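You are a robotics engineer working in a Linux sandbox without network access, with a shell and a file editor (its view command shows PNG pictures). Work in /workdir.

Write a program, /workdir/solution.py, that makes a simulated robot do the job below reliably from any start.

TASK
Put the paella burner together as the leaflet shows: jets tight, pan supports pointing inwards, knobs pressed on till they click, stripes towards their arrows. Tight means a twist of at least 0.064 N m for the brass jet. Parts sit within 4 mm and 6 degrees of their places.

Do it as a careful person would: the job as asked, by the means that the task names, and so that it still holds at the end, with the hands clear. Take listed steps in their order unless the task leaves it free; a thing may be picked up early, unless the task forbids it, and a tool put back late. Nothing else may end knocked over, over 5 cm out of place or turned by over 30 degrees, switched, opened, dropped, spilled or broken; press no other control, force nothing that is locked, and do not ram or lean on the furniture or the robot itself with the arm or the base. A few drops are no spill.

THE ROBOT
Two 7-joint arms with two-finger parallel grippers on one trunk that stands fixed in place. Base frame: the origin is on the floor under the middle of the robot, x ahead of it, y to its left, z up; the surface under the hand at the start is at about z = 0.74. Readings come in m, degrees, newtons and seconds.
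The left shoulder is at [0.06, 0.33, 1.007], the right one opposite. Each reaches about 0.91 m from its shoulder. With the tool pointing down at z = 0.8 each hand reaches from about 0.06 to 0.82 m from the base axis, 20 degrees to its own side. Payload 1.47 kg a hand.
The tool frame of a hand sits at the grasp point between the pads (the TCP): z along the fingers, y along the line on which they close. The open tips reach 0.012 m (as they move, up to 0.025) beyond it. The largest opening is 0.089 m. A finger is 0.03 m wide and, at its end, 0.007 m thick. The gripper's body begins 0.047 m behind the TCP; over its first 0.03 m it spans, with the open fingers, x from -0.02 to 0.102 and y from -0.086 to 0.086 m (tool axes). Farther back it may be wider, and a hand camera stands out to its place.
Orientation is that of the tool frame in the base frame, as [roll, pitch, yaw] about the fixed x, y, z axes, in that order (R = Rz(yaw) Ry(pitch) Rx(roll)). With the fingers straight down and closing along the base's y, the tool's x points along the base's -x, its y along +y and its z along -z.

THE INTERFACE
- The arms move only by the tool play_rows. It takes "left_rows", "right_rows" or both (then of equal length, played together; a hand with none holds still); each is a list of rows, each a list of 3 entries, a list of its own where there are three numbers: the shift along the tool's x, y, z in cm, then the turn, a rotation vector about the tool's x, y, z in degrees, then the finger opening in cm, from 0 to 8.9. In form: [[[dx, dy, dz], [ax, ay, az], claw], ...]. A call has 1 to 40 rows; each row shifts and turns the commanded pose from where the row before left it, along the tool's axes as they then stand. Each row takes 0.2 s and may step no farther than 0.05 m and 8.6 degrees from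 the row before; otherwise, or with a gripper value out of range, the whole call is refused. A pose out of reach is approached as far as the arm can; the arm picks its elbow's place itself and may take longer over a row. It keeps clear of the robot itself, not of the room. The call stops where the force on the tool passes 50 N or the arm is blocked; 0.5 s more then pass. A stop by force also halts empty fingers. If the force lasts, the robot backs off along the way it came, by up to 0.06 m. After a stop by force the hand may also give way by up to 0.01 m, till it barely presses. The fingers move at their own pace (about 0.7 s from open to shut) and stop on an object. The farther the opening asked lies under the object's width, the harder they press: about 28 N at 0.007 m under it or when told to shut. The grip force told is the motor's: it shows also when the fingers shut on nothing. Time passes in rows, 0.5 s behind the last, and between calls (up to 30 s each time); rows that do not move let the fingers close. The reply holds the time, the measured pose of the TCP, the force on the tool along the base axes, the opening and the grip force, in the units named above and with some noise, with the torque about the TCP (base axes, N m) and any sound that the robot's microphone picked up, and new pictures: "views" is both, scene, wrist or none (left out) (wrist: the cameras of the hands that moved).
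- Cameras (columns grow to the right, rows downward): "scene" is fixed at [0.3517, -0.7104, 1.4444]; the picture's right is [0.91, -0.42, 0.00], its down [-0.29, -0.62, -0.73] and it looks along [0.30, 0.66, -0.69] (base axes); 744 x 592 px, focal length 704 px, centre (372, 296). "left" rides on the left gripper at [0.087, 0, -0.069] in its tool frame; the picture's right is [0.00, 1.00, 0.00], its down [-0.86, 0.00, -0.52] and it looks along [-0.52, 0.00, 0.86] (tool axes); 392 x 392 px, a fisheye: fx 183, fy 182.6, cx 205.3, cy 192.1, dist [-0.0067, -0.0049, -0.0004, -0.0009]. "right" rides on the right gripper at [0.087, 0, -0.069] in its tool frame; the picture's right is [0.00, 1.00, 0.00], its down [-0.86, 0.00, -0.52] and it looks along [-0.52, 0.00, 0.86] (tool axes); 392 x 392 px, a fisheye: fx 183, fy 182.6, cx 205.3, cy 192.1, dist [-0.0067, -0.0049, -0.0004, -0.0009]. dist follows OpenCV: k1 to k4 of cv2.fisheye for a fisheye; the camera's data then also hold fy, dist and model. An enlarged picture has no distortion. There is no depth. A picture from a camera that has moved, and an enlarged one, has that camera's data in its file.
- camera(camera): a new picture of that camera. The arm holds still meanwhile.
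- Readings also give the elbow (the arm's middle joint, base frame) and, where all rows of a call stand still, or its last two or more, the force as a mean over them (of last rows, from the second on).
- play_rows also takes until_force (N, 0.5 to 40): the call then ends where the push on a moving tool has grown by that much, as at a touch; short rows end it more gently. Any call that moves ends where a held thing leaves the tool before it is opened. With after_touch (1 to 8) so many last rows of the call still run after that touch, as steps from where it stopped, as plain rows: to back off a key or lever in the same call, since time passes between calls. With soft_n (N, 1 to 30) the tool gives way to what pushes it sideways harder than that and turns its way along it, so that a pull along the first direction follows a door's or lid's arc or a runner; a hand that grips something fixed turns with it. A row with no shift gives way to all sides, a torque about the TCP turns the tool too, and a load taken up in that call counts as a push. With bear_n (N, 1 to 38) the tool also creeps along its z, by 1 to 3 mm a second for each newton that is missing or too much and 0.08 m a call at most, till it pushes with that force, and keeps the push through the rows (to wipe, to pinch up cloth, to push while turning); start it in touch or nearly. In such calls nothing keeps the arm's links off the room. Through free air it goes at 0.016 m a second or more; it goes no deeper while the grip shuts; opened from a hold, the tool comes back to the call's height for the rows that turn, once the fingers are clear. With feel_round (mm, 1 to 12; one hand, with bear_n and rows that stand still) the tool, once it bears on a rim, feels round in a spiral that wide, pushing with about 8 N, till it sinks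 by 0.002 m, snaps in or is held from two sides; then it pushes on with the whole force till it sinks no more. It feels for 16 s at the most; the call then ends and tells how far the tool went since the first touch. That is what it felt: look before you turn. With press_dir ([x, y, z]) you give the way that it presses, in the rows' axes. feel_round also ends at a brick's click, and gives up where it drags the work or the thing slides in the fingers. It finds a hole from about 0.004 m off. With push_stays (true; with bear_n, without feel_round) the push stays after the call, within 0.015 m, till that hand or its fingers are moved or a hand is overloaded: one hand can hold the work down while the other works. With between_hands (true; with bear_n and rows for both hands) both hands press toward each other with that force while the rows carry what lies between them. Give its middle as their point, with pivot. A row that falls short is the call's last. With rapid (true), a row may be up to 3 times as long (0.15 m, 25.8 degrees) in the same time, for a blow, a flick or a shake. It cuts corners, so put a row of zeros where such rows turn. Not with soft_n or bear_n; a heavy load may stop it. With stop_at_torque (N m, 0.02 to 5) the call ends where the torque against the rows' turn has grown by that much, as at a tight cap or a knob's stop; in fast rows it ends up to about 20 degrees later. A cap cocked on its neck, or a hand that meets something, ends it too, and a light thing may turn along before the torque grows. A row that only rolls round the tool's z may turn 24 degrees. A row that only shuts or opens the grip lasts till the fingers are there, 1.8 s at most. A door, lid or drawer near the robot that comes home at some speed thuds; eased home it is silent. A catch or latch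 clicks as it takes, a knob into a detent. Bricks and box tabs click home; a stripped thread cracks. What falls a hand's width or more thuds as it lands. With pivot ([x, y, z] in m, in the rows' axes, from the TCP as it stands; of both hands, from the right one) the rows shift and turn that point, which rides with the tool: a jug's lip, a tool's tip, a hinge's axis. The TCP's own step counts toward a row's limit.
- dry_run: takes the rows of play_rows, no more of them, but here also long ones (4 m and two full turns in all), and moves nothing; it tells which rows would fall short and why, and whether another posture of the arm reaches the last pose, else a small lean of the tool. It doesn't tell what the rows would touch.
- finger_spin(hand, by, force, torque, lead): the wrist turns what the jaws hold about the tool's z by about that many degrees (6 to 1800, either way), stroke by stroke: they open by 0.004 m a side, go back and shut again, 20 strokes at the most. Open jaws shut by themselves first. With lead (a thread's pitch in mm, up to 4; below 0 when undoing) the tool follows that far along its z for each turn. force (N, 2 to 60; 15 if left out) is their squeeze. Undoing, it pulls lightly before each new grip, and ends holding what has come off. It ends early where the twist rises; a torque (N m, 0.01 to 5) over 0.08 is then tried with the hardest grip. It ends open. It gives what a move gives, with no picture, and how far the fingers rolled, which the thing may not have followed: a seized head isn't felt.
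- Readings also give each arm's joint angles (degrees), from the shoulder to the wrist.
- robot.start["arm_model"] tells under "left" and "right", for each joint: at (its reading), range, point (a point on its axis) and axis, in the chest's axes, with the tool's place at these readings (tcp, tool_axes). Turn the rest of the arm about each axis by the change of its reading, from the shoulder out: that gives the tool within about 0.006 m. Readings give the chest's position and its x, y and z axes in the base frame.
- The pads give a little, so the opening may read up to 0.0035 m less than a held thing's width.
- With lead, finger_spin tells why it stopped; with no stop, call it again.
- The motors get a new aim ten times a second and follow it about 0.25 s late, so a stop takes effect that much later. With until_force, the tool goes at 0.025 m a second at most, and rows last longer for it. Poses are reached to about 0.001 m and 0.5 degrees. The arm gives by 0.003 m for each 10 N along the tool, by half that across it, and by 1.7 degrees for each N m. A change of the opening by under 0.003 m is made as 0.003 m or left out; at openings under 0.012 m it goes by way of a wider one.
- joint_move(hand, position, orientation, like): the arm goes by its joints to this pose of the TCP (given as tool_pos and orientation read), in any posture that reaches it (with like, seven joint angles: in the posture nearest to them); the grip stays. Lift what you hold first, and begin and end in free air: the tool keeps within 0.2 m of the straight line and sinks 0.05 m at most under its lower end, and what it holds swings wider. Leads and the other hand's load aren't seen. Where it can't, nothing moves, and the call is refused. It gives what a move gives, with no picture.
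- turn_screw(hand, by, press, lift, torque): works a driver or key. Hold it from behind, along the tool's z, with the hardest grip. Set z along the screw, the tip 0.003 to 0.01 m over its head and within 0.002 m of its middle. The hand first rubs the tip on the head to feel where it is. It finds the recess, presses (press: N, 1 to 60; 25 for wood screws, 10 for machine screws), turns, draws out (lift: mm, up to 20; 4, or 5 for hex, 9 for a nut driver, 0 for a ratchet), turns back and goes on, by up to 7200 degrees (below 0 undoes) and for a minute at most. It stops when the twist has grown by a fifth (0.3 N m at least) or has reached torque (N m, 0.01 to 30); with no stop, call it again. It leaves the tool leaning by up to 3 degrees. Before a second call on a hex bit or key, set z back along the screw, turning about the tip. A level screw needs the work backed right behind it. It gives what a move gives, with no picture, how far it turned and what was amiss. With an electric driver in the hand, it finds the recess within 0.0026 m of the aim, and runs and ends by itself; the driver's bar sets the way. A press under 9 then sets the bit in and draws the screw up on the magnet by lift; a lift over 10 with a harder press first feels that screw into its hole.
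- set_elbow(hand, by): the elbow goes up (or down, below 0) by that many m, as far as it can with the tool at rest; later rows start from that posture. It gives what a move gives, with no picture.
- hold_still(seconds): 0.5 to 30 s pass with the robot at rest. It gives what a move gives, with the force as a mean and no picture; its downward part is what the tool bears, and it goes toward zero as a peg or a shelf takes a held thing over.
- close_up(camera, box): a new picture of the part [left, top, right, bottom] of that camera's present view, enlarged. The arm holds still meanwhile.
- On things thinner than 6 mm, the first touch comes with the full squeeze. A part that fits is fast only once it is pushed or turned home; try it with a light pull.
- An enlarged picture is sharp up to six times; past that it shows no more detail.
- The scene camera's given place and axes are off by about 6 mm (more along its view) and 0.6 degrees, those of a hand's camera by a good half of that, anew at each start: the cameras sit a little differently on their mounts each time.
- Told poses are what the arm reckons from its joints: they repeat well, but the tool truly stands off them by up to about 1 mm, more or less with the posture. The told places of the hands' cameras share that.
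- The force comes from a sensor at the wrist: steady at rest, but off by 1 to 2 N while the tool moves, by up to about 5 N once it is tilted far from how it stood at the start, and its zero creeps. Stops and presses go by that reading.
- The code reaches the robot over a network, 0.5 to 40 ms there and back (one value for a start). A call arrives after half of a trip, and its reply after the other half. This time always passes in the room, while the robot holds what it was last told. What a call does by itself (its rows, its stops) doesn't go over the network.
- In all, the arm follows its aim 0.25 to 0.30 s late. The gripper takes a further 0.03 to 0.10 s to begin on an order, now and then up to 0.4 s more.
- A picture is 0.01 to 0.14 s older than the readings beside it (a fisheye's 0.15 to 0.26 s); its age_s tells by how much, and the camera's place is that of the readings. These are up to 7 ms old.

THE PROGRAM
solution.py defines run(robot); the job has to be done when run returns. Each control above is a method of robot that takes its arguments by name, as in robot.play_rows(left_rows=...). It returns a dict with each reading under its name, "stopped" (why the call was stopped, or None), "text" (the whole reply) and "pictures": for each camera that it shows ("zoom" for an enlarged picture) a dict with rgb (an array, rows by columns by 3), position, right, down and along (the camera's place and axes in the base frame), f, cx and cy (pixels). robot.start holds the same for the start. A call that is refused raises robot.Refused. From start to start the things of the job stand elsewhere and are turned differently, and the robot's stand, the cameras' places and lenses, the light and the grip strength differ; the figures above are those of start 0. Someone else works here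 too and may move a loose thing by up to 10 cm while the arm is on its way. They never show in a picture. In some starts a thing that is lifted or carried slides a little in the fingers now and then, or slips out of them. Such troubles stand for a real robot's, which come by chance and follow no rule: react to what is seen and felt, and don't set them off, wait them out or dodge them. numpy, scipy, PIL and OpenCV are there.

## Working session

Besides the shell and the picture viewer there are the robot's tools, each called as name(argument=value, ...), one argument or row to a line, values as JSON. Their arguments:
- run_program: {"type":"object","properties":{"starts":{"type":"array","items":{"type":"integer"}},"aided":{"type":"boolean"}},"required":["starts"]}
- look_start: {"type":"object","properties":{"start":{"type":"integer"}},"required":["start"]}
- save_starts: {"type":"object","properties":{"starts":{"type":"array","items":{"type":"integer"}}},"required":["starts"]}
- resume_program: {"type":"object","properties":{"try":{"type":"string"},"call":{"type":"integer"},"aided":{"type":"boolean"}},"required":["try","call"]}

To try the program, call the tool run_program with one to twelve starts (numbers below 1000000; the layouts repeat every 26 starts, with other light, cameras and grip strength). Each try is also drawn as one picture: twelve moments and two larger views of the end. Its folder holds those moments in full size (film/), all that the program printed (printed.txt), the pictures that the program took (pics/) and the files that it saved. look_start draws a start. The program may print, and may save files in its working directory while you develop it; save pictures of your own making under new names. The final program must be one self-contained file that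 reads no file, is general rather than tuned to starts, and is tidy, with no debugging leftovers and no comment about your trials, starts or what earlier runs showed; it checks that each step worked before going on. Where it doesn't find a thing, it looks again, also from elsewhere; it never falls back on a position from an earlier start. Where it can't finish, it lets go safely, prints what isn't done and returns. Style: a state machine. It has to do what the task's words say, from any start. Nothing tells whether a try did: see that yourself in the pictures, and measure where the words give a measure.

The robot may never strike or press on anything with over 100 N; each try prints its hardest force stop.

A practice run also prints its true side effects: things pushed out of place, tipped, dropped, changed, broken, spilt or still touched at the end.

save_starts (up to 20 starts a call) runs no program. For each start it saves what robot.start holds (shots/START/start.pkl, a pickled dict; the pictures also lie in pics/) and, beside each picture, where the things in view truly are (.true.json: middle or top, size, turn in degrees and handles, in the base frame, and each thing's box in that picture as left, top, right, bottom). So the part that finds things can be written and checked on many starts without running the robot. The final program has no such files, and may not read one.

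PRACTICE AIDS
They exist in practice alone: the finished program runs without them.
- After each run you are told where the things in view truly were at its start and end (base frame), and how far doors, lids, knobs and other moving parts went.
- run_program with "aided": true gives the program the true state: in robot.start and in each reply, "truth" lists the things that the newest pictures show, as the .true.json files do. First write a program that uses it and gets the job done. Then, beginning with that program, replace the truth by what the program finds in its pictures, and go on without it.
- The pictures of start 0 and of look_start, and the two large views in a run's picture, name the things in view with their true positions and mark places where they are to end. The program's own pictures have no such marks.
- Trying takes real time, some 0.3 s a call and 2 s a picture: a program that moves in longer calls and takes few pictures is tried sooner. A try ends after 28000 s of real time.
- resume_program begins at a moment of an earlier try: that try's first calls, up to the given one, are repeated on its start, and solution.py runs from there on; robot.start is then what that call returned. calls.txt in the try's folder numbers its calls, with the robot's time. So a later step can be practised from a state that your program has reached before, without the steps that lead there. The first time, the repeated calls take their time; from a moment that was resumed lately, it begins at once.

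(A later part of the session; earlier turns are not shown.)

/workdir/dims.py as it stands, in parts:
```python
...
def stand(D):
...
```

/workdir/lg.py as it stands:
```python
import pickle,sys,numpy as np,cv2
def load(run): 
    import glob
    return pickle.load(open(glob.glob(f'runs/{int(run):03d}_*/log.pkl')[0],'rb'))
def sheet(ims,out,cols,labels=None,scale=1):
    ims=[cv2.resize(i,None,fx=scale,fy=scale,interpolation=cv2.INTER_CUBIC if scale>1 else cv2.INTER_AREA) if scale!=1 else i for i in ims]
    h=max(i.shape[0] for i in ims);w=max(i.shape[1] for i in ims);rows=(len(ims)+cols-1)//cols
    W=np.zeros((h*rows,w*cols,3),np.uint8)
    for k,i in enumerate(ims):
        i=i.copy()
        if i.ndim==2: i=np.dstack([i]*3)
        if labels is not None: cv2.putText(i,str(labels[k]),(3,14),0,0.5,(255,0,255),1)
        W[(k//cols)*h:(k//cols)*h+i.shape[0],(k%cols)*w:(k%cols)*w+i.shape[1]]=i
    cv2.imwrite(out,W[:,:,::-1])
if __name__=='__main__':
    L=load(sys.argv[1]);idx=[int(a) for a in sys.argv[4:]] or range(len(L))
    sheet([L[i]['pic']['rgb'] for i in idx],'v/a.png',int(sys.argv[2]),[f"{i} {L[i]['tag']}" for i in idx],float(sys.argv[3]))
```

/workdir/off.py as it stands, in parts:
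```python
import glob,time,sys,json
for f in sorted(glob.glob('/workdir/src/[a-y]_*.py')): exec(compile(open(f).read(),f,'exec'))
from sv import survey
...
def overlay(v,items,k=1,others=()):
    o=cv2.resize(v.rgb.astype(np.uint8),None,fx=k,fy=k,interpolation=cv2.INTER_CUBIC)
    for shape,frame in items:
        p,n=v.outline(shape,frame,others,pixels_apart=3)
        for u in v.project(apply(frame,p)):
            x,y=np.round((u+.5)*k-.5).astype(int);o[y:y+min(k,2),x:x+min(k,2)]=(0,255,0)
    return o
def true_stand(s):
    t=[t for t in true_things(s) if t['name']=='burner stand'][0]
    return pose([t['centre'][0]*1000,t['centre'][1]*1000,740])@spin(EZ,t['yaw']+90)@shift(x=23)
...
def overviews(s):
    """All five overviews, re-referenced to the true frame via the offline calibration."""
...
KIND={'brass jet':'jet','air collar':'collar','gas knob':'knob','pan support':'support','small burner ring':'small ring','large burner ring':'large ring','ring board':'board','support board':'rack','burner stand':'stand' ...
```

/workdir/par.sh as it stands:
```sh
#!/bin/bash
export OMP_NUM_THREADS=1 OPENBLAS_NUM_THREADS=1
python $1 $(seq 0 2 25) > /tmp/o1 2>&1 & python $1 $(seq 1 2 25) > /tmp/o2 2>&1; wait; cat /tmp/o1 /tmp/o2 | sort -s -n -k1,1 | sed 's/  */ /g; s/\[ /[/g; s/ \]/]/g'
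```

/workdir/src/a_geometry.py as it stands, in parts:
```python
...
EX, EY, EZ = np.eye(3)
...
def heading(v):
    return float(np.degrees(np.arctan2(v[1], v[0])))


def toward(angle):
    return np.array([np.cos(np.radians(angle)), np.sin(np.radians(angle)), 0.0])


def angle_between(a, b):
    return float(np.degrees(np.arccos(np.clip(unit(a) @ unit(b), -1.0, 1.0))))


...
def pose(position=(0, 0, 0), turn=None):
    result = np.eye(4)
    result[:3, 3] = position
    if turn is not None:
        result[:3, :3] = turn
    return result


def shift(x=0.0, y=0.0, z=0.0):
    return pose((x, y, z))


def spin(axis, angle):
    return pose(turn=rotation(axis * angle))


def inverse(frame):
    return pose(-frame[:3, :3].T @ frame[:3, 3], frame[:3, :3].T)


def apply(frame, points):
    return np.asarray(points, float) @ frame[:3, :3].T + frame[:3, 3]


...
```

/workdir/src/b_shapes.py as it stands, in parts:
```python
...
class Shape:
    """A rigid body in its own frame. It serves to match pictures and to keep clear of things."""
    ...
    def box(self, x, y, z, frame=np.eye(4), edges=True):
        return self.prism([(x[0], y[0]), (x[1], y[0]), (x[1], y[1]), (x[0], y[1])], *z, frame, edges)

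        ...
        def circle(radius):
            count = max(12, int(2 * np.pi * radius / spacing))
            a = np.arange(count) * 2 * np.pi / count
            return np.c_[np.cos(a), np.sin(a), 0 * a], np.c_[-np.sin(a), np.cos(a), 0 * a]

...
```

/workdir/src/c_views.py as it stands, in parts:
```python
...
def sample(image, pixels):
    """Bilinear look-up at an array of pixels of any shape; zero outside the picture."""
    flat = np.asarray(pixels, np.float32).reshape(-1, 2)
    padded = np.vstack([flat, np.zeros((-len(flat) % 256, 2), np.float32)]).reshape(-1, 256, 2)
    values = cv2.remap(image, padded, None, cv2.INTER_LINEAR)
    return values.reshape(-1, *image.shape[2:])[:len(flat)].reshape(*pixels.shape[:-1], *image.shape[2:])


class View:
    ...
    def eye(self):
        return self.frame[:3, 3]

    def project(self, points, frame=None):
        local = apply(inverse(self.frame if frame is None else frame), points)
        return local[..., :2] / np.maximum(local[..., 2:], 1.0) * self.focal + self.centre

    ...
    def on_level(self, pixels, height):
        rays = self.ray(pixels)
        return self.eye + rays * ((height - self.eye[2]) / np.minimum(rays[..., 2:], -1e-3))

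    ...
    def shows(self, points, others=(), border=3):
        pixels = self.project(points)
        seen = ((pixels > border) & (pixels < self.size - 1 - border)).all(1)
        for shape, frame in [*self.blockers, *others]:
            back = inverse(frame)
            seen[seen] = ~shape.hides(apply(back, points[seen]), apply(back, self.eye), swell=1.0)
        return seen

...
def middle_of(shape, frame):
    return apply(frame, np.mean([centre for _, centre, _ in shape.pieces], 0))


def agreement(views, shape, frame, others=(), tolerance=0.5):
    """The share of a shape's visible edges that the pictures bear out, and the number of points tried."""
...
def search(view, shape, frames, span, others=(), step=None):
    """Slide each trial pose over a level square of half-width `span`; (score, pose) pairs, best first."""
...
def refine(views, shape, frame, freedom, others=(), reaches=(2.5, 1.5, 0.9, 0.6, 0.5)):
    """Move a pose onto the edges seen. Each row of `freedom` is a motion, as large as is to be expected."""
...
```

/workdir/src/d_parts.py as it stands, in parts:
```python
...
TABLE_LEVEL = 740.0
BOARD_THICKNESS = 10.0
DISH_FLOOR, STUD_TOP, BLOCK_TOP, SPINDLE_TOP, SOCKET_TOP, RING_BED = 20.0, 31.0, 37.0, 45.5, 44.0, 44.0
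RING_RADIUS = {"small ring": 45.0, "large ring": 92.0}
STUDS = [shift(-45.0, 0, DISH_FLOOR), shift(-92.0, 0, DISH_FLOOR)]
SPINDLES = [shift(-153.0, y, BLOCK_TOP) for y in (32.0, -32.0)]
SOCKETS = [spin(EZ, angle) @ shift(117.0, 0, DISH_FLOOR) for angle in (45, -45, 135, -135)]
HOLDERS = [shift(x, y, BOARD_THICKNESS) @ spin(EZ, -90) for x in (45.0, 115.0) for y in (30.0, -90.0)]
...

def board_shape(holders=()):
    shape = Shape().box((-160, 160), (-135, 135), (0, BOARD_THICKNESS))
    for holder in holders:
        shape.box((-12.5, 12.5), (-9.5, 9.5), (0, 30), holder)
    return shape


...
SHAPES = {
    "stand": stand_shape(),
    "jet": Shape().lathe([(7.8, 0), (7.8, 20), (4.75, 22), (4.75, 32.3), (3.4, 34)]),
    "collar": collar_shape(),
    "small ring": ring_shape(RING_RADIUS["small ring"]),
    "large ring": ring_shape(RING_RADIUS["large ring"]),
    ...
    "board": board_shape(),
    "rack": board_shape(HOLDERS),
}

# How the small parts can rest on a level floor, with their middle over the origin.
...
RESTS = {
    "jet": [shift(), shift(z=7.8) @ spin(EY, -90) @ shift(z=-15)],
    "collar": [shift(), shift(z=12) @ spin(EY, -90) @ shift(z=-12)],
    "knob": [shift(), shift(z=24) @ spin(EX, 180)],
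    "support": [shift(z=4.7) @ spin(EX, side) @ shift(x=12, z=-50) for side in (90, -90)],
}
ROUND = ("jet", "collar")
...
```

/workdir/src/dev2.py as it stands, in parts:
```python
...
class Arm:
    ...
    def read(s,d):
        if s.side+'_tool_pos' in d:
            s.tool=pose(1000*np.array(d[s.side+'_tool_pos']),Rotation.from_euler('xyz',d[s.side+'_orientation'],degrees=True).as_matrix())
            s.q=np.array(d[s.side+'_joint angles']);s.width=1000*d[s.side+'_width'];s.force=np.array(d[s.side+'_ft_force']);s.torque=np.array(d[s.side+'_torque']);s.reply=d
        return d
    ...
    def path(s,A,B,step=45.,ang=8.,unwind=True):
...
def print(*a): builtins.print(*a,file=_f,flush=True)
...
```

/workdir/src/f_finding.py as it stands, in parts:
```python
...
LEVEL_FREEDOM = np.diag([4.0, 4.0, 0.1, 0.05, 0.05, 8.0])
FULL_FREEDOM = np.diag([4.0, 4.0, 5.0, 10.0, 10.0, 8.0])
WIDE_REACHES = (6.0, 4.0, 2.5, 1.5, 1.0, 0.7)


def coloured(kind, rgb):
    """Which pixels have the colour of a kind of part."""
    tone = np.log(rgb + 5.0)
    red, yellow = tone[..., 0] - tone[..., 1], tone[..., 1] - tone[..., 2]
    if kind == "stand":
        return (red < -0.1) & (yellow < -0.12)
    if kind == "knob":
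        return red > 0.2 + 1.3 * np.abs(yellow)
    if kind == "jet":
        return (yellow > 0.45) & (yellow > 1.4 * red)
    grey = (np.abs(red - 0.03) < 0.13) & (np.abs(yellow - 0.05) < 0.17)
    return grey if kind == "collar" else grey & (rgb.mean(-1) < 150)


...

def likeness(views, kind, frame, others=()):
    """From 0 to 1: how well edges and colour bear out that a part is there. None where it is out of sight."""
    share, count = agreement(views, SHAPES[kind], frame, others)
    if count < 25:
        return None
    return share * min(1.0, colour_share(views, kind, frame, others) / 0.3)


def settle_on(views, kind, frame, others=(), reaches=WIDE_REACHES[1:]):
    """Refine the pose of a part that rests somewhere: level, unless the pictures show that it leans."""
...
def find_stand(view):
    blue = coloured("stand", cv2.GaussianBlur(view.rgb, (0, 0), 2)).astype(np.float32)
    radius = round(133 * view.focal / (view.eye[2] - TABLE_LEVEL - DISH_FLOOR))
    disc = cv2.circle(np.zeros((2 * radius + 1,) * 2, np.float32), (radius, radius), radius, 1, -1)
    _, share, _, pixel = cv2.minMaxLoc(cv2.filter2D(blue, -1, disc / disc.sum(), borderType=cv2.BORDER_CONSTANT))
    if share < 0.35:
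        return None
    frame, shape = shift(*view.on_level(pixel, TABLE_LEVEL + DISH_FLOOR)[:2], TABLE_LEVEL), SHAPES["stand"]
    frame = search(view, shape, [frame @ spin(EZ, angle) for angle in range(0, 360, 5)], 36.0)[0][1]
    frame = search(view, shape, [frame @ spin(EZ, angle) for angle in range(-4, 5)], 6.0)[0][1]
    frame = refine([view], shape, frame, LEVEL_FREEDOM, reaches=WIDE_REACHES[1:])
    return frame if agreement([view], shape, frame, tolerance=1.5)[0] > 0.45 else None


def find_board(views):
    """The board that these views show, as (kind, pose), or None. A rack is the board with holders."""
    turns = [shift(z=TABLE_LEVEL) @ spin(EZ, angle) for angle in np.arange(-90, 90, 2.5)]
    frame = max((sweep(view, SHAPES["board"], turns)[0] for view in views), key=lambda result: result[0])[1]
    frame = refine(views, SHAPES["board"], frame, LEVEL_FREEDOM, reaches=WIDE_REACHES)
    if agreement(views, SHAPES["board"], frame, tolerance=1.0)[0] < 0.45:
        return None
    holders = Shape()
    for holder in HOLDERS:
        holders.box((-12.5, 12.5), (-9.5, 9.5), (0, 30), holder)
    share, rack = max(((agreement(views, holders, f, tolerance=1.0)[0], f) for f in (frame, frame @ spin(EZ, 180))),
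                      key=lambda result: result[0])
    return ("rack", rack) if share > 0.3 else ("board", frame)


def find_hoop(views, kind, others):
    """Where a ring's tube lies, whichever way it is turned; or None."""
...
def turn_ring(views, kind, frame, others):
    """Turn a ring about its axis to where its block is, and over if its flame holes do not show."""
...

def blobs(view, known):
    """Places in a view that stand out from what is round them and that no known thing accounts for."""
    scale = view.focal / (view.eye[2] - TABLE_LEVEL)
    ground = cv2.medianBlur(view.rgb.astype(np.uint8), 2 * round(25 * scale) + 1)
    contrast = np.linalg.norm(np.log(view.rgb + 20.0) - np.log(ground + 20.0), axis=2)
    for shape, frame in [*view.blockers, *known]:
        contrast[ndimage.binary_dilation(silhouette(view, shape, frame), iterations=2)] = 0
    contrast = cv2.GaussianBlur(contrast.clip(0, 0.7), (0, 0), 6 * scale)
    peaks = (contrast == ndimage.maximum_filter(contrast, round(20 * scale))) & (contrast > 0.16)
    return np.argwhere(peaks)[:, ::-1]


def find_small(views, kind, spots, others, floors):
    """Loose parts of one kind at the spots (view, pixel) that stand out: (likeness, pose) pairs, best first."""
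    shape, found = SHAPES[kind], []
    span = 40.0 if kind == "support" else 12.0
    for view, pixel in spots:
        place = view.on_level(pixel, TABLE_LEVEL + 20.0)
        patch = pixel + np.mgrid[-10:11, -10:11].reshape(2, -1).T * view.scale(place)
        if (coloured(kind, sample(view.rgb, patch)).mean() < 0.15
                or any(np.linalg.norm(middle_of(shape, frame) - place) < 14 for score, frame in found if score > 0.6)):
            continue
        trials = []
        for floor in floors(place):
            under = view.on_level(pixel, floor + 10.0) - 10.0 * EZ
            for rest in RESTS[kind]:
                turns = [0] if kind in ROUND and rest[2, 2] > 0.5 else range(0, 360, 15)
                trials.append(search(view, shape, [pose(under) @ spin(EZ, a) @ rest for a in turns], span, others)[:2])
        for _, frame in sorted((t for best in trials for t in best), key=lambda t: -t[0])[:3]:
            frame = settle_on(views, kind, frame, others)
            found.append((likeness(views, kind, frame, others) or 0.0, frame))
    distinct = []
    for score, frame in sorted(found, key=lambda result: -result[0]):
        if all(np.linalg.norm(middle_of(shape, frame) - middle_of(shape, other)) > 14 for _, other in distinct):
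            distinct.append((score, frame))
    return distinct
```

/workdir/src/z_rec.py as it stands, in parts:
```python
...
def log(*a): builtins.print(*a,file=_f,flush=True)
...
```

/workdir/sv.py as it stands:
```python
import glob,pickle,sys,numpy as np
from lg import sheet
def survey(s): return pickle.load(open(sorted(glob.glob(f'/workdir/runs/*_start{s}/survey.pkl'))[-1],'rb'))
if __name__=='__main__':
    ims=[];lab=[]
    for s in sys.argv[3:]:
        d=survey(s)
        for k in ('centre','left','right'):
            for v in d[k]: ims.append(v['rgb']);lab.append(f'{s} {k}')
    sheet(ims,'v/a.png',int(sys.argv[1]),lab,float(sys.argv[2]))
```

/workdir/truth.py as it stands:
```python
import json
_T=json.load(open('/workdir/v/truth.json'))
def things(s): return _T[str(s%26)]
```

```bash
cd /workdir; sed -i 's/frame, tolerance=1.0)\[0\] < 0.45:/frame, tolerance=1.0)[0] < 0.33:/' src/f_finding.py; cat > src/g_bench.py <<'E'


# ----------------------------------------------------------------------------------------------
# What is known of the bench: where the stand, the boards and the parts are.
# ----------------------------------------------------------------------------------------------

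# The leaflet's steps in their order: a kind of part and its seats on the stand.
LEAFLET = {
    "jet": STUDS,
    "collar": STUDS,
    "small ring": [shift(z=RING_BED)],
    "large ring": [shift(z=RING_BED)],
    "support": SOCKETS,
    "knob": SPINDLES,
}
LIKELY = 0.42


def lying(kind, frame):
    return kind in ROUND and abs(frame[2, 2]) < 0.7


def tidy(kind, frame):
    """Of the poses that are alike for a round part, the one with x up if it lies and z up if it stands."""
    if lying(kind, frame):
        return frame @ spin(EZ, heading(frame[2, :2]))
    if kind == "collar" and frame[2, 2] < 0:
        return frame @ shift(z=24.0) @ spin(EX, 180.0)
    return frame


class Part:
    def __init__(self, kind):
        self.kind, self.shape = kind, SHAPES[kind]
        self.frame = None       # None while it is not known where the part is
        self.seat = None        # the number of its seat, once it is fitted

    @property
    def middle(self):
        return middle_of(self.shape, self.frame)


class Bench:
    def __init__(self):
        self.stand, self.boards = None, {}
        self.parts = [Part(kind) for kind, seats in LEAFLET.items() for _ in seats]

    def fixtures(self):
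        return [(SHAPES[kind], frame) for kind, frame in [("stand", self.stand), *self.boards.items()]]

    def bodies(self, *without):
        return self.fixtures() + [(p.shape, p.frame) for p in self.parts if p.frame is not None and p not in without]

    def standing(self, *without):
        """The bodies that may hide a part; the flat ones under it cannot."""
        return [(HOLDER_BLOCKS if shape is SHAPES["rack"] else shape, frame) for shape, frame in self.bodies(*without)
                if shape is not SHAPES["board"]]

    def seat(self, kind, number):
        return self.stand @ LEAFLET[kind][number]

    def slots(self):
        """The places that hold a pan support upright."""
        holders = [self.boards["rack"] @ holder for holder in HOLDERS] if "rack" in self.boards else []
        return holders + [self.stand @ socket for socket in SOCKETS]

    def missing(self):
        return [part for part in self.parts if part.frame is None]

    def floor(self, place):
        """The level of what a part at this place would rest on."""
        x, y, _ = apply(inverse(self.stand), place)
        if abs(x + 153) < 28 and abs(y) < 60:
            return TABLE_LEVEL + BLOCK_TOP
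        if np.hypot(x, y) < 134:
            return TABLE_LEVEL + DISH_FLOOR
        on_board = any((np.abs(apply(inverse(board), place)[:2]) < (160, 135)).all() for board in self.boards.values())
        return TABLE_LEVEL + BOARD_THICKNESS * on_board

    def floors(self, place):
        return {self.floor(place + 10.0 * toward(angle)) for angle in range(0, 360, 90)}

    def move_stand(self, stand):
        for part in self.parts:
            if part.seat is not None:
                part.frame = stand @ inverse(self.stand) @ part.frame
        self.stand = stand

    # Reading overviews

    def read_board(self, views):
        found = find_board(views)
        if found:
            self.boards[found[0]] = found[1]

    def read_parts(self, views):
        """Forget the loose parts that are seen not to be where they were, and look for all that are missing."""
        for part in self.parts:
            if part.frame is not None and part.seat is None:
                others = self.standing(part)
                frame = settle_on(views, part.kind, part.frame, others, WIDE_REACHES[2:])
                score = likeness(views, part.kind, frame, others)
                if score is not None and score < LIKELY:
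                    part.frame = None
        self.read_rings(views)
        self.read_slots(views)
        spots = [(view, pixel) for view in views for pixel in blobs(view, self.standing())] if self.missing() else []
        for kind in reversed(RESTS):
            wanted = [part for part in self.missing() if part.kind == kind]
            for score, frame in find_small(views, kind, spots, self.standing(), self.floors) if wanted else ():
                middle = middle_of(SHAPES[kind], frame)
                vacant = all(np.linalg.norm(p.middle - middle) > 14 for p in self.parts if p.frame is not None)
                if wanted and vacant and score > LIKELY:
                    wanted.pop().frame = tidy(kind, frame)

    def read_rings(self, views):
        wanted = [part for part in self.missing() if part.kind in RING_RADIUS]
        hoops = {part: find_hoop(views, part.kind, self.standing()) for part in wanted}
        hoops = {part: frame for part, frame in hoops.items() if frame is not None}
        for part, frame in hoops.items():
            others = self.standing() + [(p.shape, f) for p, f in hoops.items() if p is not part and p.frame is None]
            frame = turn_ring(views, part.kind, frame, others)
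            trials = [refine(views, part.shape, frame @ spin(EZ, turn), FULL_FREEDOM, others, WIDE_REACHES[1:])
                      for turn in (0, -8, 8)]
            part.frame = max(trials, key=lambda trial: agreement(views, part.shape, trial, others)[0])

    def read_slots(self, views):
        for slot in self.slots():
            wanted = [part for part in self.missing() if part.kind == "support"]
            taken = any(p.frame is not None and np.linalg.norm(p.frame[:3, 3] - slot[:3, 3]) < 12 for p in self.parts)
            for frame in (slot, slot @ spin(EZ, 180.0)) if wanted and not taken else ():
                others = self.standing()
                frame = refine(views, SHAPES["support"], frame, SLOT_FREEDOM, others, WIDE_REACHES[2:])
                if (likeness(views, "support", frame, others) or 0.0) > LIKELY:
                    wanted[0].frame = frame
                    break
E
python - <<'E'
s=open('/workdir/src/d_parts.py').read()
s=s.replace('''def board_shape(holders=()):
    shape = Shape().box((-160, 160), (-135, 135), (0, BOARD_THICKNESS))
    for holder in holders:
        shape.box((-12.5, 12.5), (-9.5, 9.5), (0, 30), holder)
    return shape
''','''def board_shape():
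    return Shape().box((-160, 160), (-135, 135), (0, BOARD_THICKNESS))


def with_holders(shape):
    for holder in HOLDERS:
        shape.box((-12.5, 12.5), (-9.5, 9.5), (0, 30), holder)
    return shape
''').replace('''board_shape(HOLDERS),
}
''','''with_holders(board_shape()),
}
HOLDER_BLOCKS = with_holders(Shape())
''')
open('/workdir/src/d_parts.py','w').write(s)
s=open('/workdir/src/f_finding.py').read()
s=s.replace('''    holders = Shape()
    for holder in HOLDERS:
        holders.box((-12.5, 12.5), (-9.5, 9.5), (0, 30), holder)
    share, rack = max(((agreement(views, holders, f, tolerance=1.0)[0], f) for f in (frame, frame @ spin(EZ, 180))),
                      key=lambda result: result[0])
    return ("rack", rack) if share > 0.3 else ("board", frame)
''','''    for rack in (frame, frame @ spin(EZ, 180)):
        if agreement(views, HOLDER_BLOCKS, rack, tolerance=1.0)[0] > 0.3:
            return "rack", rack
    return "board", frame
''').replace("WIDE_REACHES = ","SLOT_FREEDOM = np.diag([2.0, 2.0, 0.5, 2.0, 2.0, 2.0])\nWIDE_REACHES = ")
open('/workdir/src/f_finding.py','w').write(s)
E
cat >> off.py <<'E'
def true_middle(p):
    return apply(p.frame,{'jet':[0,0,17],'collar':[0,0,12],'knob':[0,0,12],'support':[-24,0,38]}.get(p.kind,[0,0,9]))
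E
cat > /tmp/t5.py <<'E'
import sys; sys.path.insert(0,'/workdir')
from off import *
import off
_fs=find_small
def fs(views,kind,*a):
    r=_fs(views,kind,*a);LOG.append(kind[0]+str([round(x[0],2) for x in r[:4]]).replace('0.','.').replace(',',''));return r
off.find_small=fs
for s in map(int,sys.argv[1:]):
    V=overviews(s);T=true_things(s);t0=time.time();b=Bench();b.stand=true_stand(s);LOG=[]
    for VV in (V[1:3],V[3:]): b.read_board(VV);b.read_parts(VV)
    o=f'{s} {time.time()-t0:.0f}s '+' '.join(l for l in LOG if '[]' not in l)
    for p in b.parts:
        if p.frame is None: o+=f' MISSING {p.kind}';continue
        e=min(((true_middle(p)-np.array(t['centre'])*1000,t) for t in T if KIND.get(t['name'])==p.kind),key=lambda x:np.linalg.norm(x[0]))
        if np.linalg.norm(e[0])>3 or abs(angle_between(p.frame[:3,2],EZ)-e[1]['tilt'])>4: o+=f" | {p.kind} {e[0]} t{angle_between(p.frame[:3,2],EZ):.0f}/{e[1]['tilt']}"
    pickle.dump((b.stand,b.boards,[(p.kind,p.frame) for p in b.parts]),open(f'/workdir/v/bench{s}.pkl','wb'))
    print(o,flush=True)
E
./par.sh /tmp/t5.py
```

```text
Still running in the background as job /tmp/bash_jobs.1000/4589bfa61d9a (pid 3652).
```

```bash
cat /tmp/o1 /tmp/o2 | sort -n | cut -c1-260
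```

```text
0 44s s[.74 .54 .47 .4] k[.25 .18 .14] c[.65 .62 .62 .5] j[.38 .29 .28 .28] k[.82 .8] j[.62 .51 .48 .44] | support [-269.1  434.3  -43.3] t90/1 | support [-262.1  499.7  -35.9] t116/1 | support [242.7 490.6 -44.4] t82/1
1 60s s[.78 .57 .52 .51] c[.86 .85 .54 .54] j[.36 .36 .35 .31] k[.78 .73] j[.83 .62 .58 .54] | jet [ -58.7 -302.   -10.2] t90/90 | support [141.1 404.5 -43.3] t90/1 | support [140.4 453.8 -42.8] t92/1 | support [-294.2  568.7  -43.3] t90/1 | support [-22.9 838
2 55s s[.5 .48 .45 .43] k[.28 .22 .14] c[.82 .78 .78 .64] j[.43 .39 .37 .35] k[.86 .81] j[.58 .54 .52 .52] | jet [293.7 753.  -10.2] t90/90 | collar [-1.7 -1.9  0.1] t6/0 | support [161.  429.9 -39.1] t94/1 | support [-286.6  376.   -39.4] t87/1 | support [-29
3 48s s[.59 .58 .52 .48] k[.15] c[.72 .7 .69 .61] j[.34 .33 .29 .27] k[.78 .76] j[.62 .52 .48 .36] | support [198.9 419.1 -43.3] t90/1 | support [-271.4  332.6  -43.3] t90/1 | support [158.3 417.6 -43.3] t90/1 | support [-296.2  353.9  -43.3] t90/1
4 65s s[.57 .44 .41 .4] k[.48 .41] c[.8 .72 .62 .62] j[.44 .4 .39 .38] k[.67 .65] j[.64 .49 .49 .48] | jet [-177.8  382.7  -19.2] t90/0 | collar [-62.7 -75.3  -9.5] t86/0 | collar [ -67.2 -185.8  -10. ] t90/0 | support [-282.1  519.5  -43.3] t90/1 | support [-
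5 48s s[.55 .52 .5 .48] k[.19] c[.86 .76 .72 .63] j[.6 .4 .36 .33] k[.79 .72] j[.54 .47 .45 .42] | jet [ 98.  865.5 -10.2] t90/90 | collar [ -92.5 -115.9   -9.9] t87/0 | support [109.5 458.1 -46. ] t85/1 | support [-310.1  449.5  -40.1] t90/1 | support [110.3 
6 53s s[.56 .52 .48 .48] c[.86 .86 .74 .68] j[.48 .4 .38 .32] k[.86 .75] j[.56 .41 .39 .37] | jet [  3.7   1.7 -10.2] t90/90 | jet [-362.9  370.4  -10.2] t90/90 | support [-311.7  514.8  -43.3] t90/1 | support [179.9 378.4 -43.3] t90/1 | support [-346.9  372.3
7 48s s[.6 .5 .49 .44] k[.28] c[.9 .77 .67 .61] j[.42 .4 .4 .36] k[.79 .77] j[.63 .6 .58 .48] | jet [-328.4  610.1   -1. ] t0/90 | support [-287.2  509.3  -43.3] t90/1 | support [179.3 416.5 -43.3] t90/1 | support [174.8 408.6 -38.4] t90/1 | support [184.5 465
8 65s s[.6 .58 .51 .48] c[.76 .7 .63 .55] j[.44 .37 .36 .35] k[.83 .75] j[.5 .43 .42 .39] | jet [-244.7  641.6  -10.2] t90/90 | collar [-147.4 -147.   -10. ] t90/0 | support [-301.6  487.4  -38.7] t91/1 | support [-307.9  541.   -38.4] t111/1 | support [-331.5
9 67s s[.49 .43 .41 .4] k[.46] c[.8 .65 .58 .39] j[.37 .35 .31 .28] k[.89 .72] j[.58 .51 .46 .41] | collar [ 432.5 -199.1   -9.9] t85/0 | support [-12.8 340.6 -40.9] t90/1 | support [-89.2 682.1 -37.7] t72/1 | knob [257.3 383.9 -10. ] t0/0
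10 51s s[.5 .5 .44 .43] k[.58 .37] c[.71 .61 .56 .53] j[.46 .4 .33 .32] k[.85 .74] j[.64 .56 .44 .42] | jet [268.7 778.3 -10.2] t90/90 | collar [-4.6  1.7  1. ] t90/90 | collar [-115.6 -102.2  -10.1] t87/0 | support [172.7 431.6 -43.3] t90/1 | support [165.4 4
11 56s s[.62 .39 .38 .36] k[.16] c[.72 .64 .63 .56] j[.4 .39 .38 .34] k[.69 .69] j[.6 .58 .46 .4] | jet [48.7  4.9 -0.5] t86/90 | support [-299.2  514.6  -43.3] t90/1 | knob [ -5.2  -1.9 -10. ] t0/0
12 45s s[.5 .46 .43 .42] k[.29 .13 .01] c[.66 .58 .57 .54] j[.46 .33 .32 .32] k[.85 .82] j[.57 .53 .41 .39] | jet [-63.2 409.  -10.2] t90/90 | collar [-55.7 -29.7   1. ] t90/90 | support [182.  461.6 -43.3] t90/1 | support [194.3 497.3 -45.6] t86/1 | support [
13 47s s[.59 .48 .47 .43] k[.43] c[.77 .75 .72 .62] j[.48 .42 .35 .33] k[.8 .76] j[.61 .47 .43 .4] | jet [208.9 831.9 -11.4] t93/90 | collar [ 424.9 -111.2   -9.4] t102/0 | support [172.6 451.6 -38.6] t102/1 | support [169.1 451.3 -43.3] t90/1 | support [-305.
14 57s s[.61 .46 .43 .43] k[.16] c[.82 .81 .67 .44] j[.37 .36 .34 .33] k[.86 .85] j[.59 .57 .52 .47] | jet [121.3  31.4  -0.2] t90/90 | collar [ 0.4 -0.9  2.9] t1/0 | support [135.  462.4 -43.3] t90/1 | support [-313.7  551.8  -43.3] t90/1 | support [-310.1  3
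15 45s s[.56 .42 .41 .41] k[.22 .11] c[.84 .62 .58 .56] j[.41 .39 .38 .37] k[.77 .59] j[.62 .59 .54 .49] | jet [-152.2   40.5  -10.2] t90/90 | collar [ -53.7 -104.5    1. ] t90/90 | support [196.5 440.1 -43.3] t90/1
16 52s s[.5 .49 .45 .42] k[.23] c[.8 .74 .71 .71] j[.43 .34 .33 .31] k[.7 .62] j[.61 .52 .38 .38] | jet [ -4.    1.7 -10.2] t90/90 | jet [413.4 757.3 -10.2] t90/90 | collar [-2.4 -3.5  1. ] t90/90 | support [145.7 408.1 -39.9] t92/1 | support [152.1 417.5 -43.
17 46s s[.56 .55 .55 .52] c[.78 .73 .65 .56] j[.38 .34 .33 .31] k[.88 .77] j[.6 .52 .52 .36] | jet [-187.8  261.4  -10.2] t90/90 | collar [ 185.6 -190.9   -6.2] t103/0 | support [-301.7  534.3  -40.9] t92/1 | support [-301.1  582.3  -45.2] t89/1 | support [189
18 60s s[.7 .61 .59 .59] k[.24 .12] c[.83 .75 .69 .61] j[.41 .39 .36 .33] k[.76 .69] j[.57 .54 .52 .48] | jet [-207.8  160.7  -10.2] t90/90 | support [193.6 470.6 -43.3] t90/1 | support [193.8 422.6 -43.3] t90/1 | support [-292.5  527.1  -44.8] t89/1 | support
19 41s s[.56 .51 .49 .39] k[.26 .1] c[.79 .57 .53 .5] j[.4 .36 .36 .29] k[.82 .73] j[.53 .53 .5 .45] | jet [64.  18.5 -0.1] t87/90 | collar [-3.8  0.5  1. ] t90/90 | collar [ -60.3 -123.     1. ] t90/90 | support [185.4 487.5 -44.4] t83/1 | support [180.8 433.
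20 49s s[.51 .39 .37 .37] k[.25] c[.85 .69 .65 .65] j[.46 .43 .38 .35] k[.72 .71] | jet [408.5 784.7 -10.2] t90/90 | jet [-62.8 517.5 -10.2] t90/90 | support [159.7 447.5 -43.3] t90/1
21 32s s[.47 .41 .32 .31] c[.76 .74 .73 .45] j[.51 .45 .43 .4] k[.79 .65] | jet [183.4 783.4 -10.2] t90/90 | jet [-295.1  595.1  -10.2] t90/90 | support [-1.1  3.1 -0.3] t1/1 | support [-279.4  557.6  -43.3] t90/1 | knob [-2.2  2.  -7.9] t173/0
23 55s s[.66 .66 .6 .54] k[.37 .26 .14] c[.9 .86 .64 .63] j[.47 .46 .43 .41] k[.78 .7] | jet [-133.2  615.1  -10.2] t90/90 | jet [-133.   533.8  -10.2] t90/90 | support [115.3 378.1 -45.5] t90/1 | support [-276.3  500.4  -35.2] t113/1 | support [-277.6  548.3 
```

```bash
kill -- -$(cat /tmp/bash_jobs.1000/4589bfa61d9a/pid) 2>/dev/null; cd /workdir; cat > /tmp/t6.py <<'E'
import sys; sys.path.insert(0,'/workdir')
from off import *
ims=[]
for s,i in ((2,2),(7,2),(6,4),(16,3)):
    V=overviews(s);v=V[i];o=v.rgb.astype(np.uint8).copy()
    scale = v.focal / (v.eye[2] - TABLE_LEVEL)
    ground = cv2.medianBlur(v.rgb.astype(np.uint8), 2 * round(25 * scale) + 1)
    contrast = np.linalg.norm(np.log(v.rgb + 20.0) - np.log(ground + 20.0), axis=2)
    for p in blobs(v,[]): cv2.circle(o,tuple(map(int,p)),9,(0,255,0),1)
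    m=np.dstack([coloured(k,v.rgb) for k in('knob','jet','collar')]).astype(np.uint8)*255
    ims+=[o,(contrast.clip(0,.7)*360).astype(np.uint8),m]
sheet(ims,'v/a.png',6,None,.48)
E
python /tmp/t6.py
```

```text
(no output)
```

View /workdir/v/a.png

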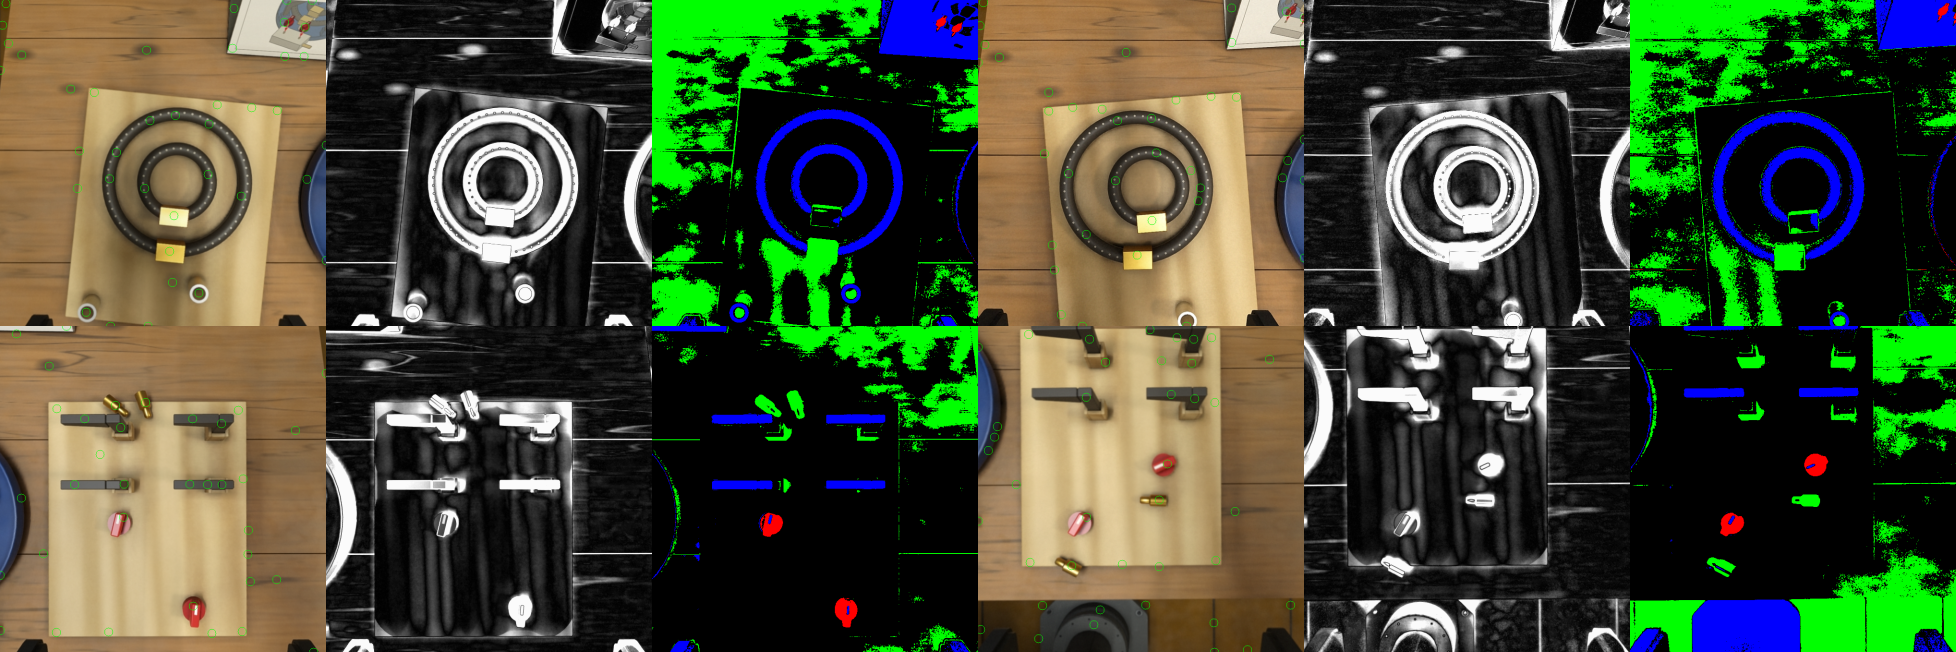

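```bash
cd /workdir; python - <<'E'
s=open('/workdir/src/f_finding.py').read()
a=s.index('def coloured(');b=s.index('def likeness(')
s=s[:a]+'''@functools.lru_cache(maxsize=32)
def coloured(kind, view):
    """Which pixels of a view have the colour of a kind of part (1 or 0)."""
    rgb = cv2.GaussianBlur(view.rgb, (0, 0), 1.0)
    tone = np.log(rgb + 5.0)
    red, yellow = tone[..., 0] - tone[..., 1], tone[..., 1] - tone[..., 2]
    if kind == "stand":
        mask = (red < -0.1) & (yellow < -0.12)
    elif kind == "knob":
        mask = red > 0.2 + 1.3 * np.abs(yellow)
    elif kind == "jet":
        mask = (yellow > np.clip(np.median(yellow) + 0.2, 0.45, 0.65)) & (yellow > 1.4 * red)
    else:
        mask = (np.abs(red - 0.03) < 0.13) & (np.abs(yellow - 0.05) < 0.17) & (rgb.mean(2) < (256 if kind == "collar" else 150))
    return mask.astype(np.float32)


def silhouette(view, bodies):
    """The pixels that some bodies cover."""
    mask = np.zeros(view.rgb.shape[:2], np.uint8)
    for shape, frame in bodies:
        for corners in shape.hulls:
            pixels = view.project(apply(frame, corners)).clip(-9999, 9999).round().astype(np.int32)
            cv2.fillConvexPoly(mask, cv2.convexHull(pixels), 1)
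    return mask > 0


def colour_share(views, kind, frame, others):
    """How much of a part, as far as it is in sight, has the colour of its kind."""
    points = apply(frame, SHAPES[kind].inside)
    hits = np.concatenate([sample(coloured(kind, view), view.project(points))[view.shows(points, others)]
                           for view in views])
    return float(hits.mean()) if hits.size else 0.0


'''+s[b:]
s=s.replace('''coloured("stand", cv2.GaussianBlur(view.rgb, (0, 0), 2)).astype(np.float32)''','''coloured("stand", view)''')
s=s.replace('''cv2.filter2D(blue, -1''','''cv2.filter2D(coloured("stand", view), -1''').replace('''    blue = coloured("stand", view)\n''','')
a=s.index('def blobs(')
s=s[:a]+'''def blobs(view, kind, known):
    """Compact patches of a kind's colour that no known thing accounts for, as (strength, pixel) pairs."""
    size = (14.0 if kind == "support" else 7.0) * view.focal / (view.eye[2] - TABLE_LEVEL)
    mask = coloured(kind, view) * ~ndimage.binary_dilation(silhouette(view, [*view.blockers, *known]), iterations=3)
    strength = cv2.GaussianBlur(mask, (0, 0), size) - 2.0 * cv2.GaussianBlur(mask, (0, 0), 3 * size)
    peaks = (strength == ndimage.maximum_filter(strength, round(3 * size))) & (strength > 0.07)
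    return list(zip(strength[peaks], np.argwhere(peaks)[:, ::-1]))


def match_small(views, kind, view, pixel, floor, others):
    """The pose in which a part resting on a floor best explains a patch in one of the views."""
    under = view.on_level(pixel, floor + 10.0) - 10.0 * EZ
    trials = []
    for rest in RESTS[kind]:
        turns = [0] if kind in ROUND and rest[2, 2] > 0.5 else range(0, 360, 12)
        frames = [pose(under) @ spin(EZ, turn) @ rest for turn in turns]
        trials += search(view, SHAPES[kind], frames, 25.0 if kind == "support" else 11.0, others)[:3]
    best = sorted(trials, key=lambda trial: -trial[0])[:4]
    frames = [refine(views, SHAPES[kind], frame, LEVEL_FREEDOM, others, WIDE_REACHES[2:]) for _, frame in best]
    return max(frames, key=lambda frame: fit_of(views, kind, frame, others), default=None)


def fit_of(views, kind, frame, others):
    """A measure to choose between poses: the edges, and how well the outline covers the colour's patch."""
    shape, covered, wanted = SHAPES[kind], 0.0, 1.0
    for view in views:
        middle = middle_of(shape, frame)
        if view.shows(middle[None]).all():
            near = cv2.circle(np.zeros(view.rgb.shape[:2], np.uint8), view.project(middle).round().astype(int),
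                              round(24 * view.scale(middle)), 1, -1)
            covered += (coloured(kind, view) * near * silhouette(view, [(shape, frame)])).sum()
            wanted += (coloured(kind, view) * near).sum()
    return (likeness(views, kind, frame, others) or 0.0) + 0.5 * covered / wanted
'''
open('/workdir/src/f_finding.py','w').write(s)
s=open('/workdir/src/g_bench.py').read()
a=s.index('        spots = [(view, pixel)');b=s.index('    def read_rings')
s=s[:a]+'''        for kind in reversed(RESTS):
            self.read_small(views, kind)

    def read_small(self, views, kind):
        wanted, others, shape = [part for part in self.missing() if part.kind == kind], self.standing(), SHAPES[kind]
        patches = [(*blob, view) for view in views for blob in blobs(view, kind, others)] if wanted else []
        found = []
        for _, pixel, view in sorted(patches, key=lambda patch: -patch[0])[:10]:
            place = view.on_level(pixel, TABLE_LEVEL + 20.0)
            if self.near(place) and all(np.linalg.norm(middle_of(shape, f) - place) > 16 for s, f in found if s > 0.55):
                frames = [match_small(views, kind, view, pixel, floor, others) for floor in self.floors(place)]
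                frames = [settle_on(views, kind, frame, others) for frame in frames if frame is not None]
                found += [((likeness(views, kind, f, others) or 0.0) * self.rests(shape, f), f) for f in frames]
        for score, frame in sorted(found, key=lambda result: -result[0]):
            vacant = all(np.linalg.norm(p.middle - middle_of(shape, frame)) > 16 for p in self.parts if p.frame is not None)
            if wanted and vacant and score > LIKELY:
                wanted.pop().frame = tidy(kind, frame)

'''+s[b:]
s=s.replace('''    def move_stand(''','''    def rests(self, shape, frame):
        """1 where a pose touches what is under it, less where it floats or sinks in."""
        gap = min(point[2] - self.floor(point) for point in apply(frame, shape.corners[::3]))
        return 1.0 if abs(gap) < 4.0 else 0.75

    def near(self, place):
        """Whether a place is no farther from the stand and the boards than a part may have been moved."""
        beside = [(np.abs(apply(inverse(board), place)[:2]) < (310, 305)).all() for board in self.boards.values()]
        return any(beside) or np.linalg.norm(place - self.stand[:3, 3]) < 290

    def move_stand(''')
open('/workdir/src/g_bench.py','w').write(s)
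E
cat > /tmp/t5.py <<'E'
import sys; sys.path.insert(0,'/workdir')
from off import *
import off
_fs=Bench.read_small
def prof(frame,event,arg):
    if event=='return' and frame.f_code.co_name=='read_small' and frame.f_locals['found']:
        r=[];L=frame.f_locals
        for sc,f in sorted(L['found'],key=lambda x:-x[0]):
            if all(np.linalg.norm(middle_of(L['shape'],f)-middle_of(L['shape'],g))>16 for _,g in r): r.append((sc,f))
        LOG.append(L['kind'][0]+str([round(x[0],2) for x in r[:4]]).replace('0.','.').replace(',',''))
src=open('/workdir/src/g_bench.py').read().replace("        for score, frame in sorted(found, key","        prof(sys._getframe(),'return',0)\n        for score, frame in sorted(found, key")
off.prof=prof;exec(src,off.__dict__);Bench=off.Bench
for s in map(int,sys.argv[1:]):
    V=overviews(s);T=true_things(s);t0=time.time();b=Bench();b.stand=true_stand(s);LOG=[]
    for VV in (V[1:3],V[3:]): b.read_board(VV)
    b.read_parts(V[1:])
    o=f'{s} {time.time()-t0:.0f}s '+' '.join(LOG)
    for p in b.parts:
        if p.frame is None: o+=f' MISSING {p.kind}';continue
        e=min(((true_middle(p)-np.array(t['centre'])*1000,t) for t in T if KIND.get(t['name'])==p.kind),key=lambda x:np.linalg.norm(x[0]))
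        if np.linalg.norm(e[0])>3.3 or abs(angle_between(p.frame[:3,2],EZ)-e[1]['tilt'])>4: o+=f" | {p.kind} {e[0].round()} t{angle_between(p.frame[:3,2],EZ):.0f}/{e[1]['tilt']}"
    pickle.dump((b.stand,b.boards,[(p.kind,p.frame) for p in b.parts]),open(f'/workdir/v/bench{s}.pkl','wb'))
    print(o[:260],flush=True)
E
./par.sh /tmp/t5.py
```

```text
0 19s k[.82 .78 .32 .3] c[.64 .62 .23 .2] j[.62 .49 .35 .31]
1 14s k[.77 .74] c[.86 .85 .47] j[.81 .44 .38 .32] | jet [14. 6. -4.] t90/75
2 16s k[.87 .83 .24 .18] c[.83 .77 .06] j[.58 .51 .39 .3] | collar [-2. -2. 0.] t6/0
3 18s k[.78 .76 .2] c[.6 .24 .23 .2] j[.62 .45 .37 .22] | jet [308. -208. -10.] t90/90 MISSING collar | collar [364. -424. -10.] t78/0
4 17s k[.66 .64] c[.61 .6 .55 .03] j[.64 .49 .41 .31] | collar [1. -0. 0.] t90/0 | collar [-113. -503. -10.] t90/0
5 17s k[.78 .76 .32] c[.87 .69 .6 .31] j[.57 .54 .41 .4]
6 18s k[.84 .76] c[.86 .86 .01 .0] j[.44 .42 .31 .22] MISSING jet
7 17s k[.8 .78 .24 .08] c[.9 .82 .32] j[.67 .53 .52 .37]
8 16s k[.83 .75 .22] c[.76 .56 .1] j[.47 .44 .3 .21]
9 19s k[.89 .7 .41] c[.24 .23 .2 .17] j[.6 .58 .5 .25] | jet [70. -205. -10.] t90/90 MISSING collar MISSING collar
10 14s k[.84 .77 .47] c[.61 .56] j[.67 .56 .36 .27] | collar [-5. 2. 1.] t90/90
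11 16s k[.7 .67 .28] c[.77 .68 .03] j[.51 .44 .41 .0]
12 18s k[.85 .81 .24 .21] c[.58 .41 .38 .03] j[.58 .57 .42 .28] MISSING collar
13 17s k[.8 .79 .25] c[.73 .64 .62 .17] j[.61 .57 .28 .26] | collar [-106. -151. -10.] t90/0
14 18s k[.88 .87 .41 .17] c[.82 .81 .08 .06] j[.57 .41 .26 .26] MISSING jet
15 21s k[.76 .6 .26 .11] c[.53 .5 .36 .22] j[.63 .56 .33 .27] | collar [294. -584. 11.] t86/90
16 16s k[.66 .63 .23 .23] c[.8 .74] j[.53 .45 .39 .2] | collar [-2. -3. 1.] t90/90
17 20s k[.87 .79 .26] c[.64 .22 .13 .12] j[.66 .51 .44 .23] MISSING collar
18 16s k[.72 .69 .2 .19] c[.83 .75 .52 .0] j[.55 .49 .38 .3]
19 20s k[.81 .75 .22 .2] c[.66 .18 .14 .14] j[.53 .52 .46 .42] MISSING collar
20 15s k[.71 .71 .2 .19] c[.84 .67 .18] j[.45 .42 .38 .38] MISSING jet
21 15s k[.82 .6] c[.77 .59 .0 .0] j[.59 .43 .38 .34] | jet [-288. -45. -10.] t90/90 | support [-1. 3. -0.] t1/1 | knob [-3. 2. 0.] t0/0
22 18s k[.94 .82 .29] c[.54 .19 .06 .05] j[.61 .6 .42 .36] MISSING collar | collar [-0. -0. 0.] t90/0
23 18s k[.76 .69 .32] c[.9 .86 .32 .25] j[.52 .43 .39 .36]
24 19s k[.84 .68 .33] c[.61 .21 .13 .12] j[.46 .44 .44 .41] | jet [165. 820. -10.] t90/90 MISSING collar
25 16s k[.77 .69 .26 .15] c[.54 .52 .48] j[.52 .47 .15 .13] | collar [-4. -1. 0.] t90/0 | collar [-85. -117. -10.] t90/0
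```

```bash
cd /workdir; cat > /tmp/t6.py <<'E'
import sys; sys.path.insert(0,'/workdir')
from off import *
ims=[];lab=[]
for s,kind in ((3,'collar'),(9,'collar'),(22,'collar'),(25,'collar'),(14,'jet'),(20,'jet'),(6,'jet'),(21,'jet')):
    V=overviews(s)[1:];_,_,P=pickle.load(open(f'/workdir/v/bench{s}.pkl','rb'))
    for t in true_things(s):
        if KIND.get(t['name'])!=kind: continue
        c=np.array(t['centre'])*1000
        v=min(V,key=lambda v:np.linalg.norm(v.eye[:2]-c[:2]));u=v.project(c)
        o=overlay(v,[(SHAPES[k],f) for k,f in P if k==kind and f is not None],3)
        cut=lambda im:cv2.getRectSubPix(im,(190,190),tuple((u*3).tolist()))
        m=cv2.resize((coloured(kind,v)*255).astype(np.uint8),None,fx=3,fy=3)
        ims+=[cut(o),cut(m)];lab+=[s,'']
sheet(ims,'v/a.png',8,lab,1)
E
python /tmp/t6.py
```

```text
(no output)
```

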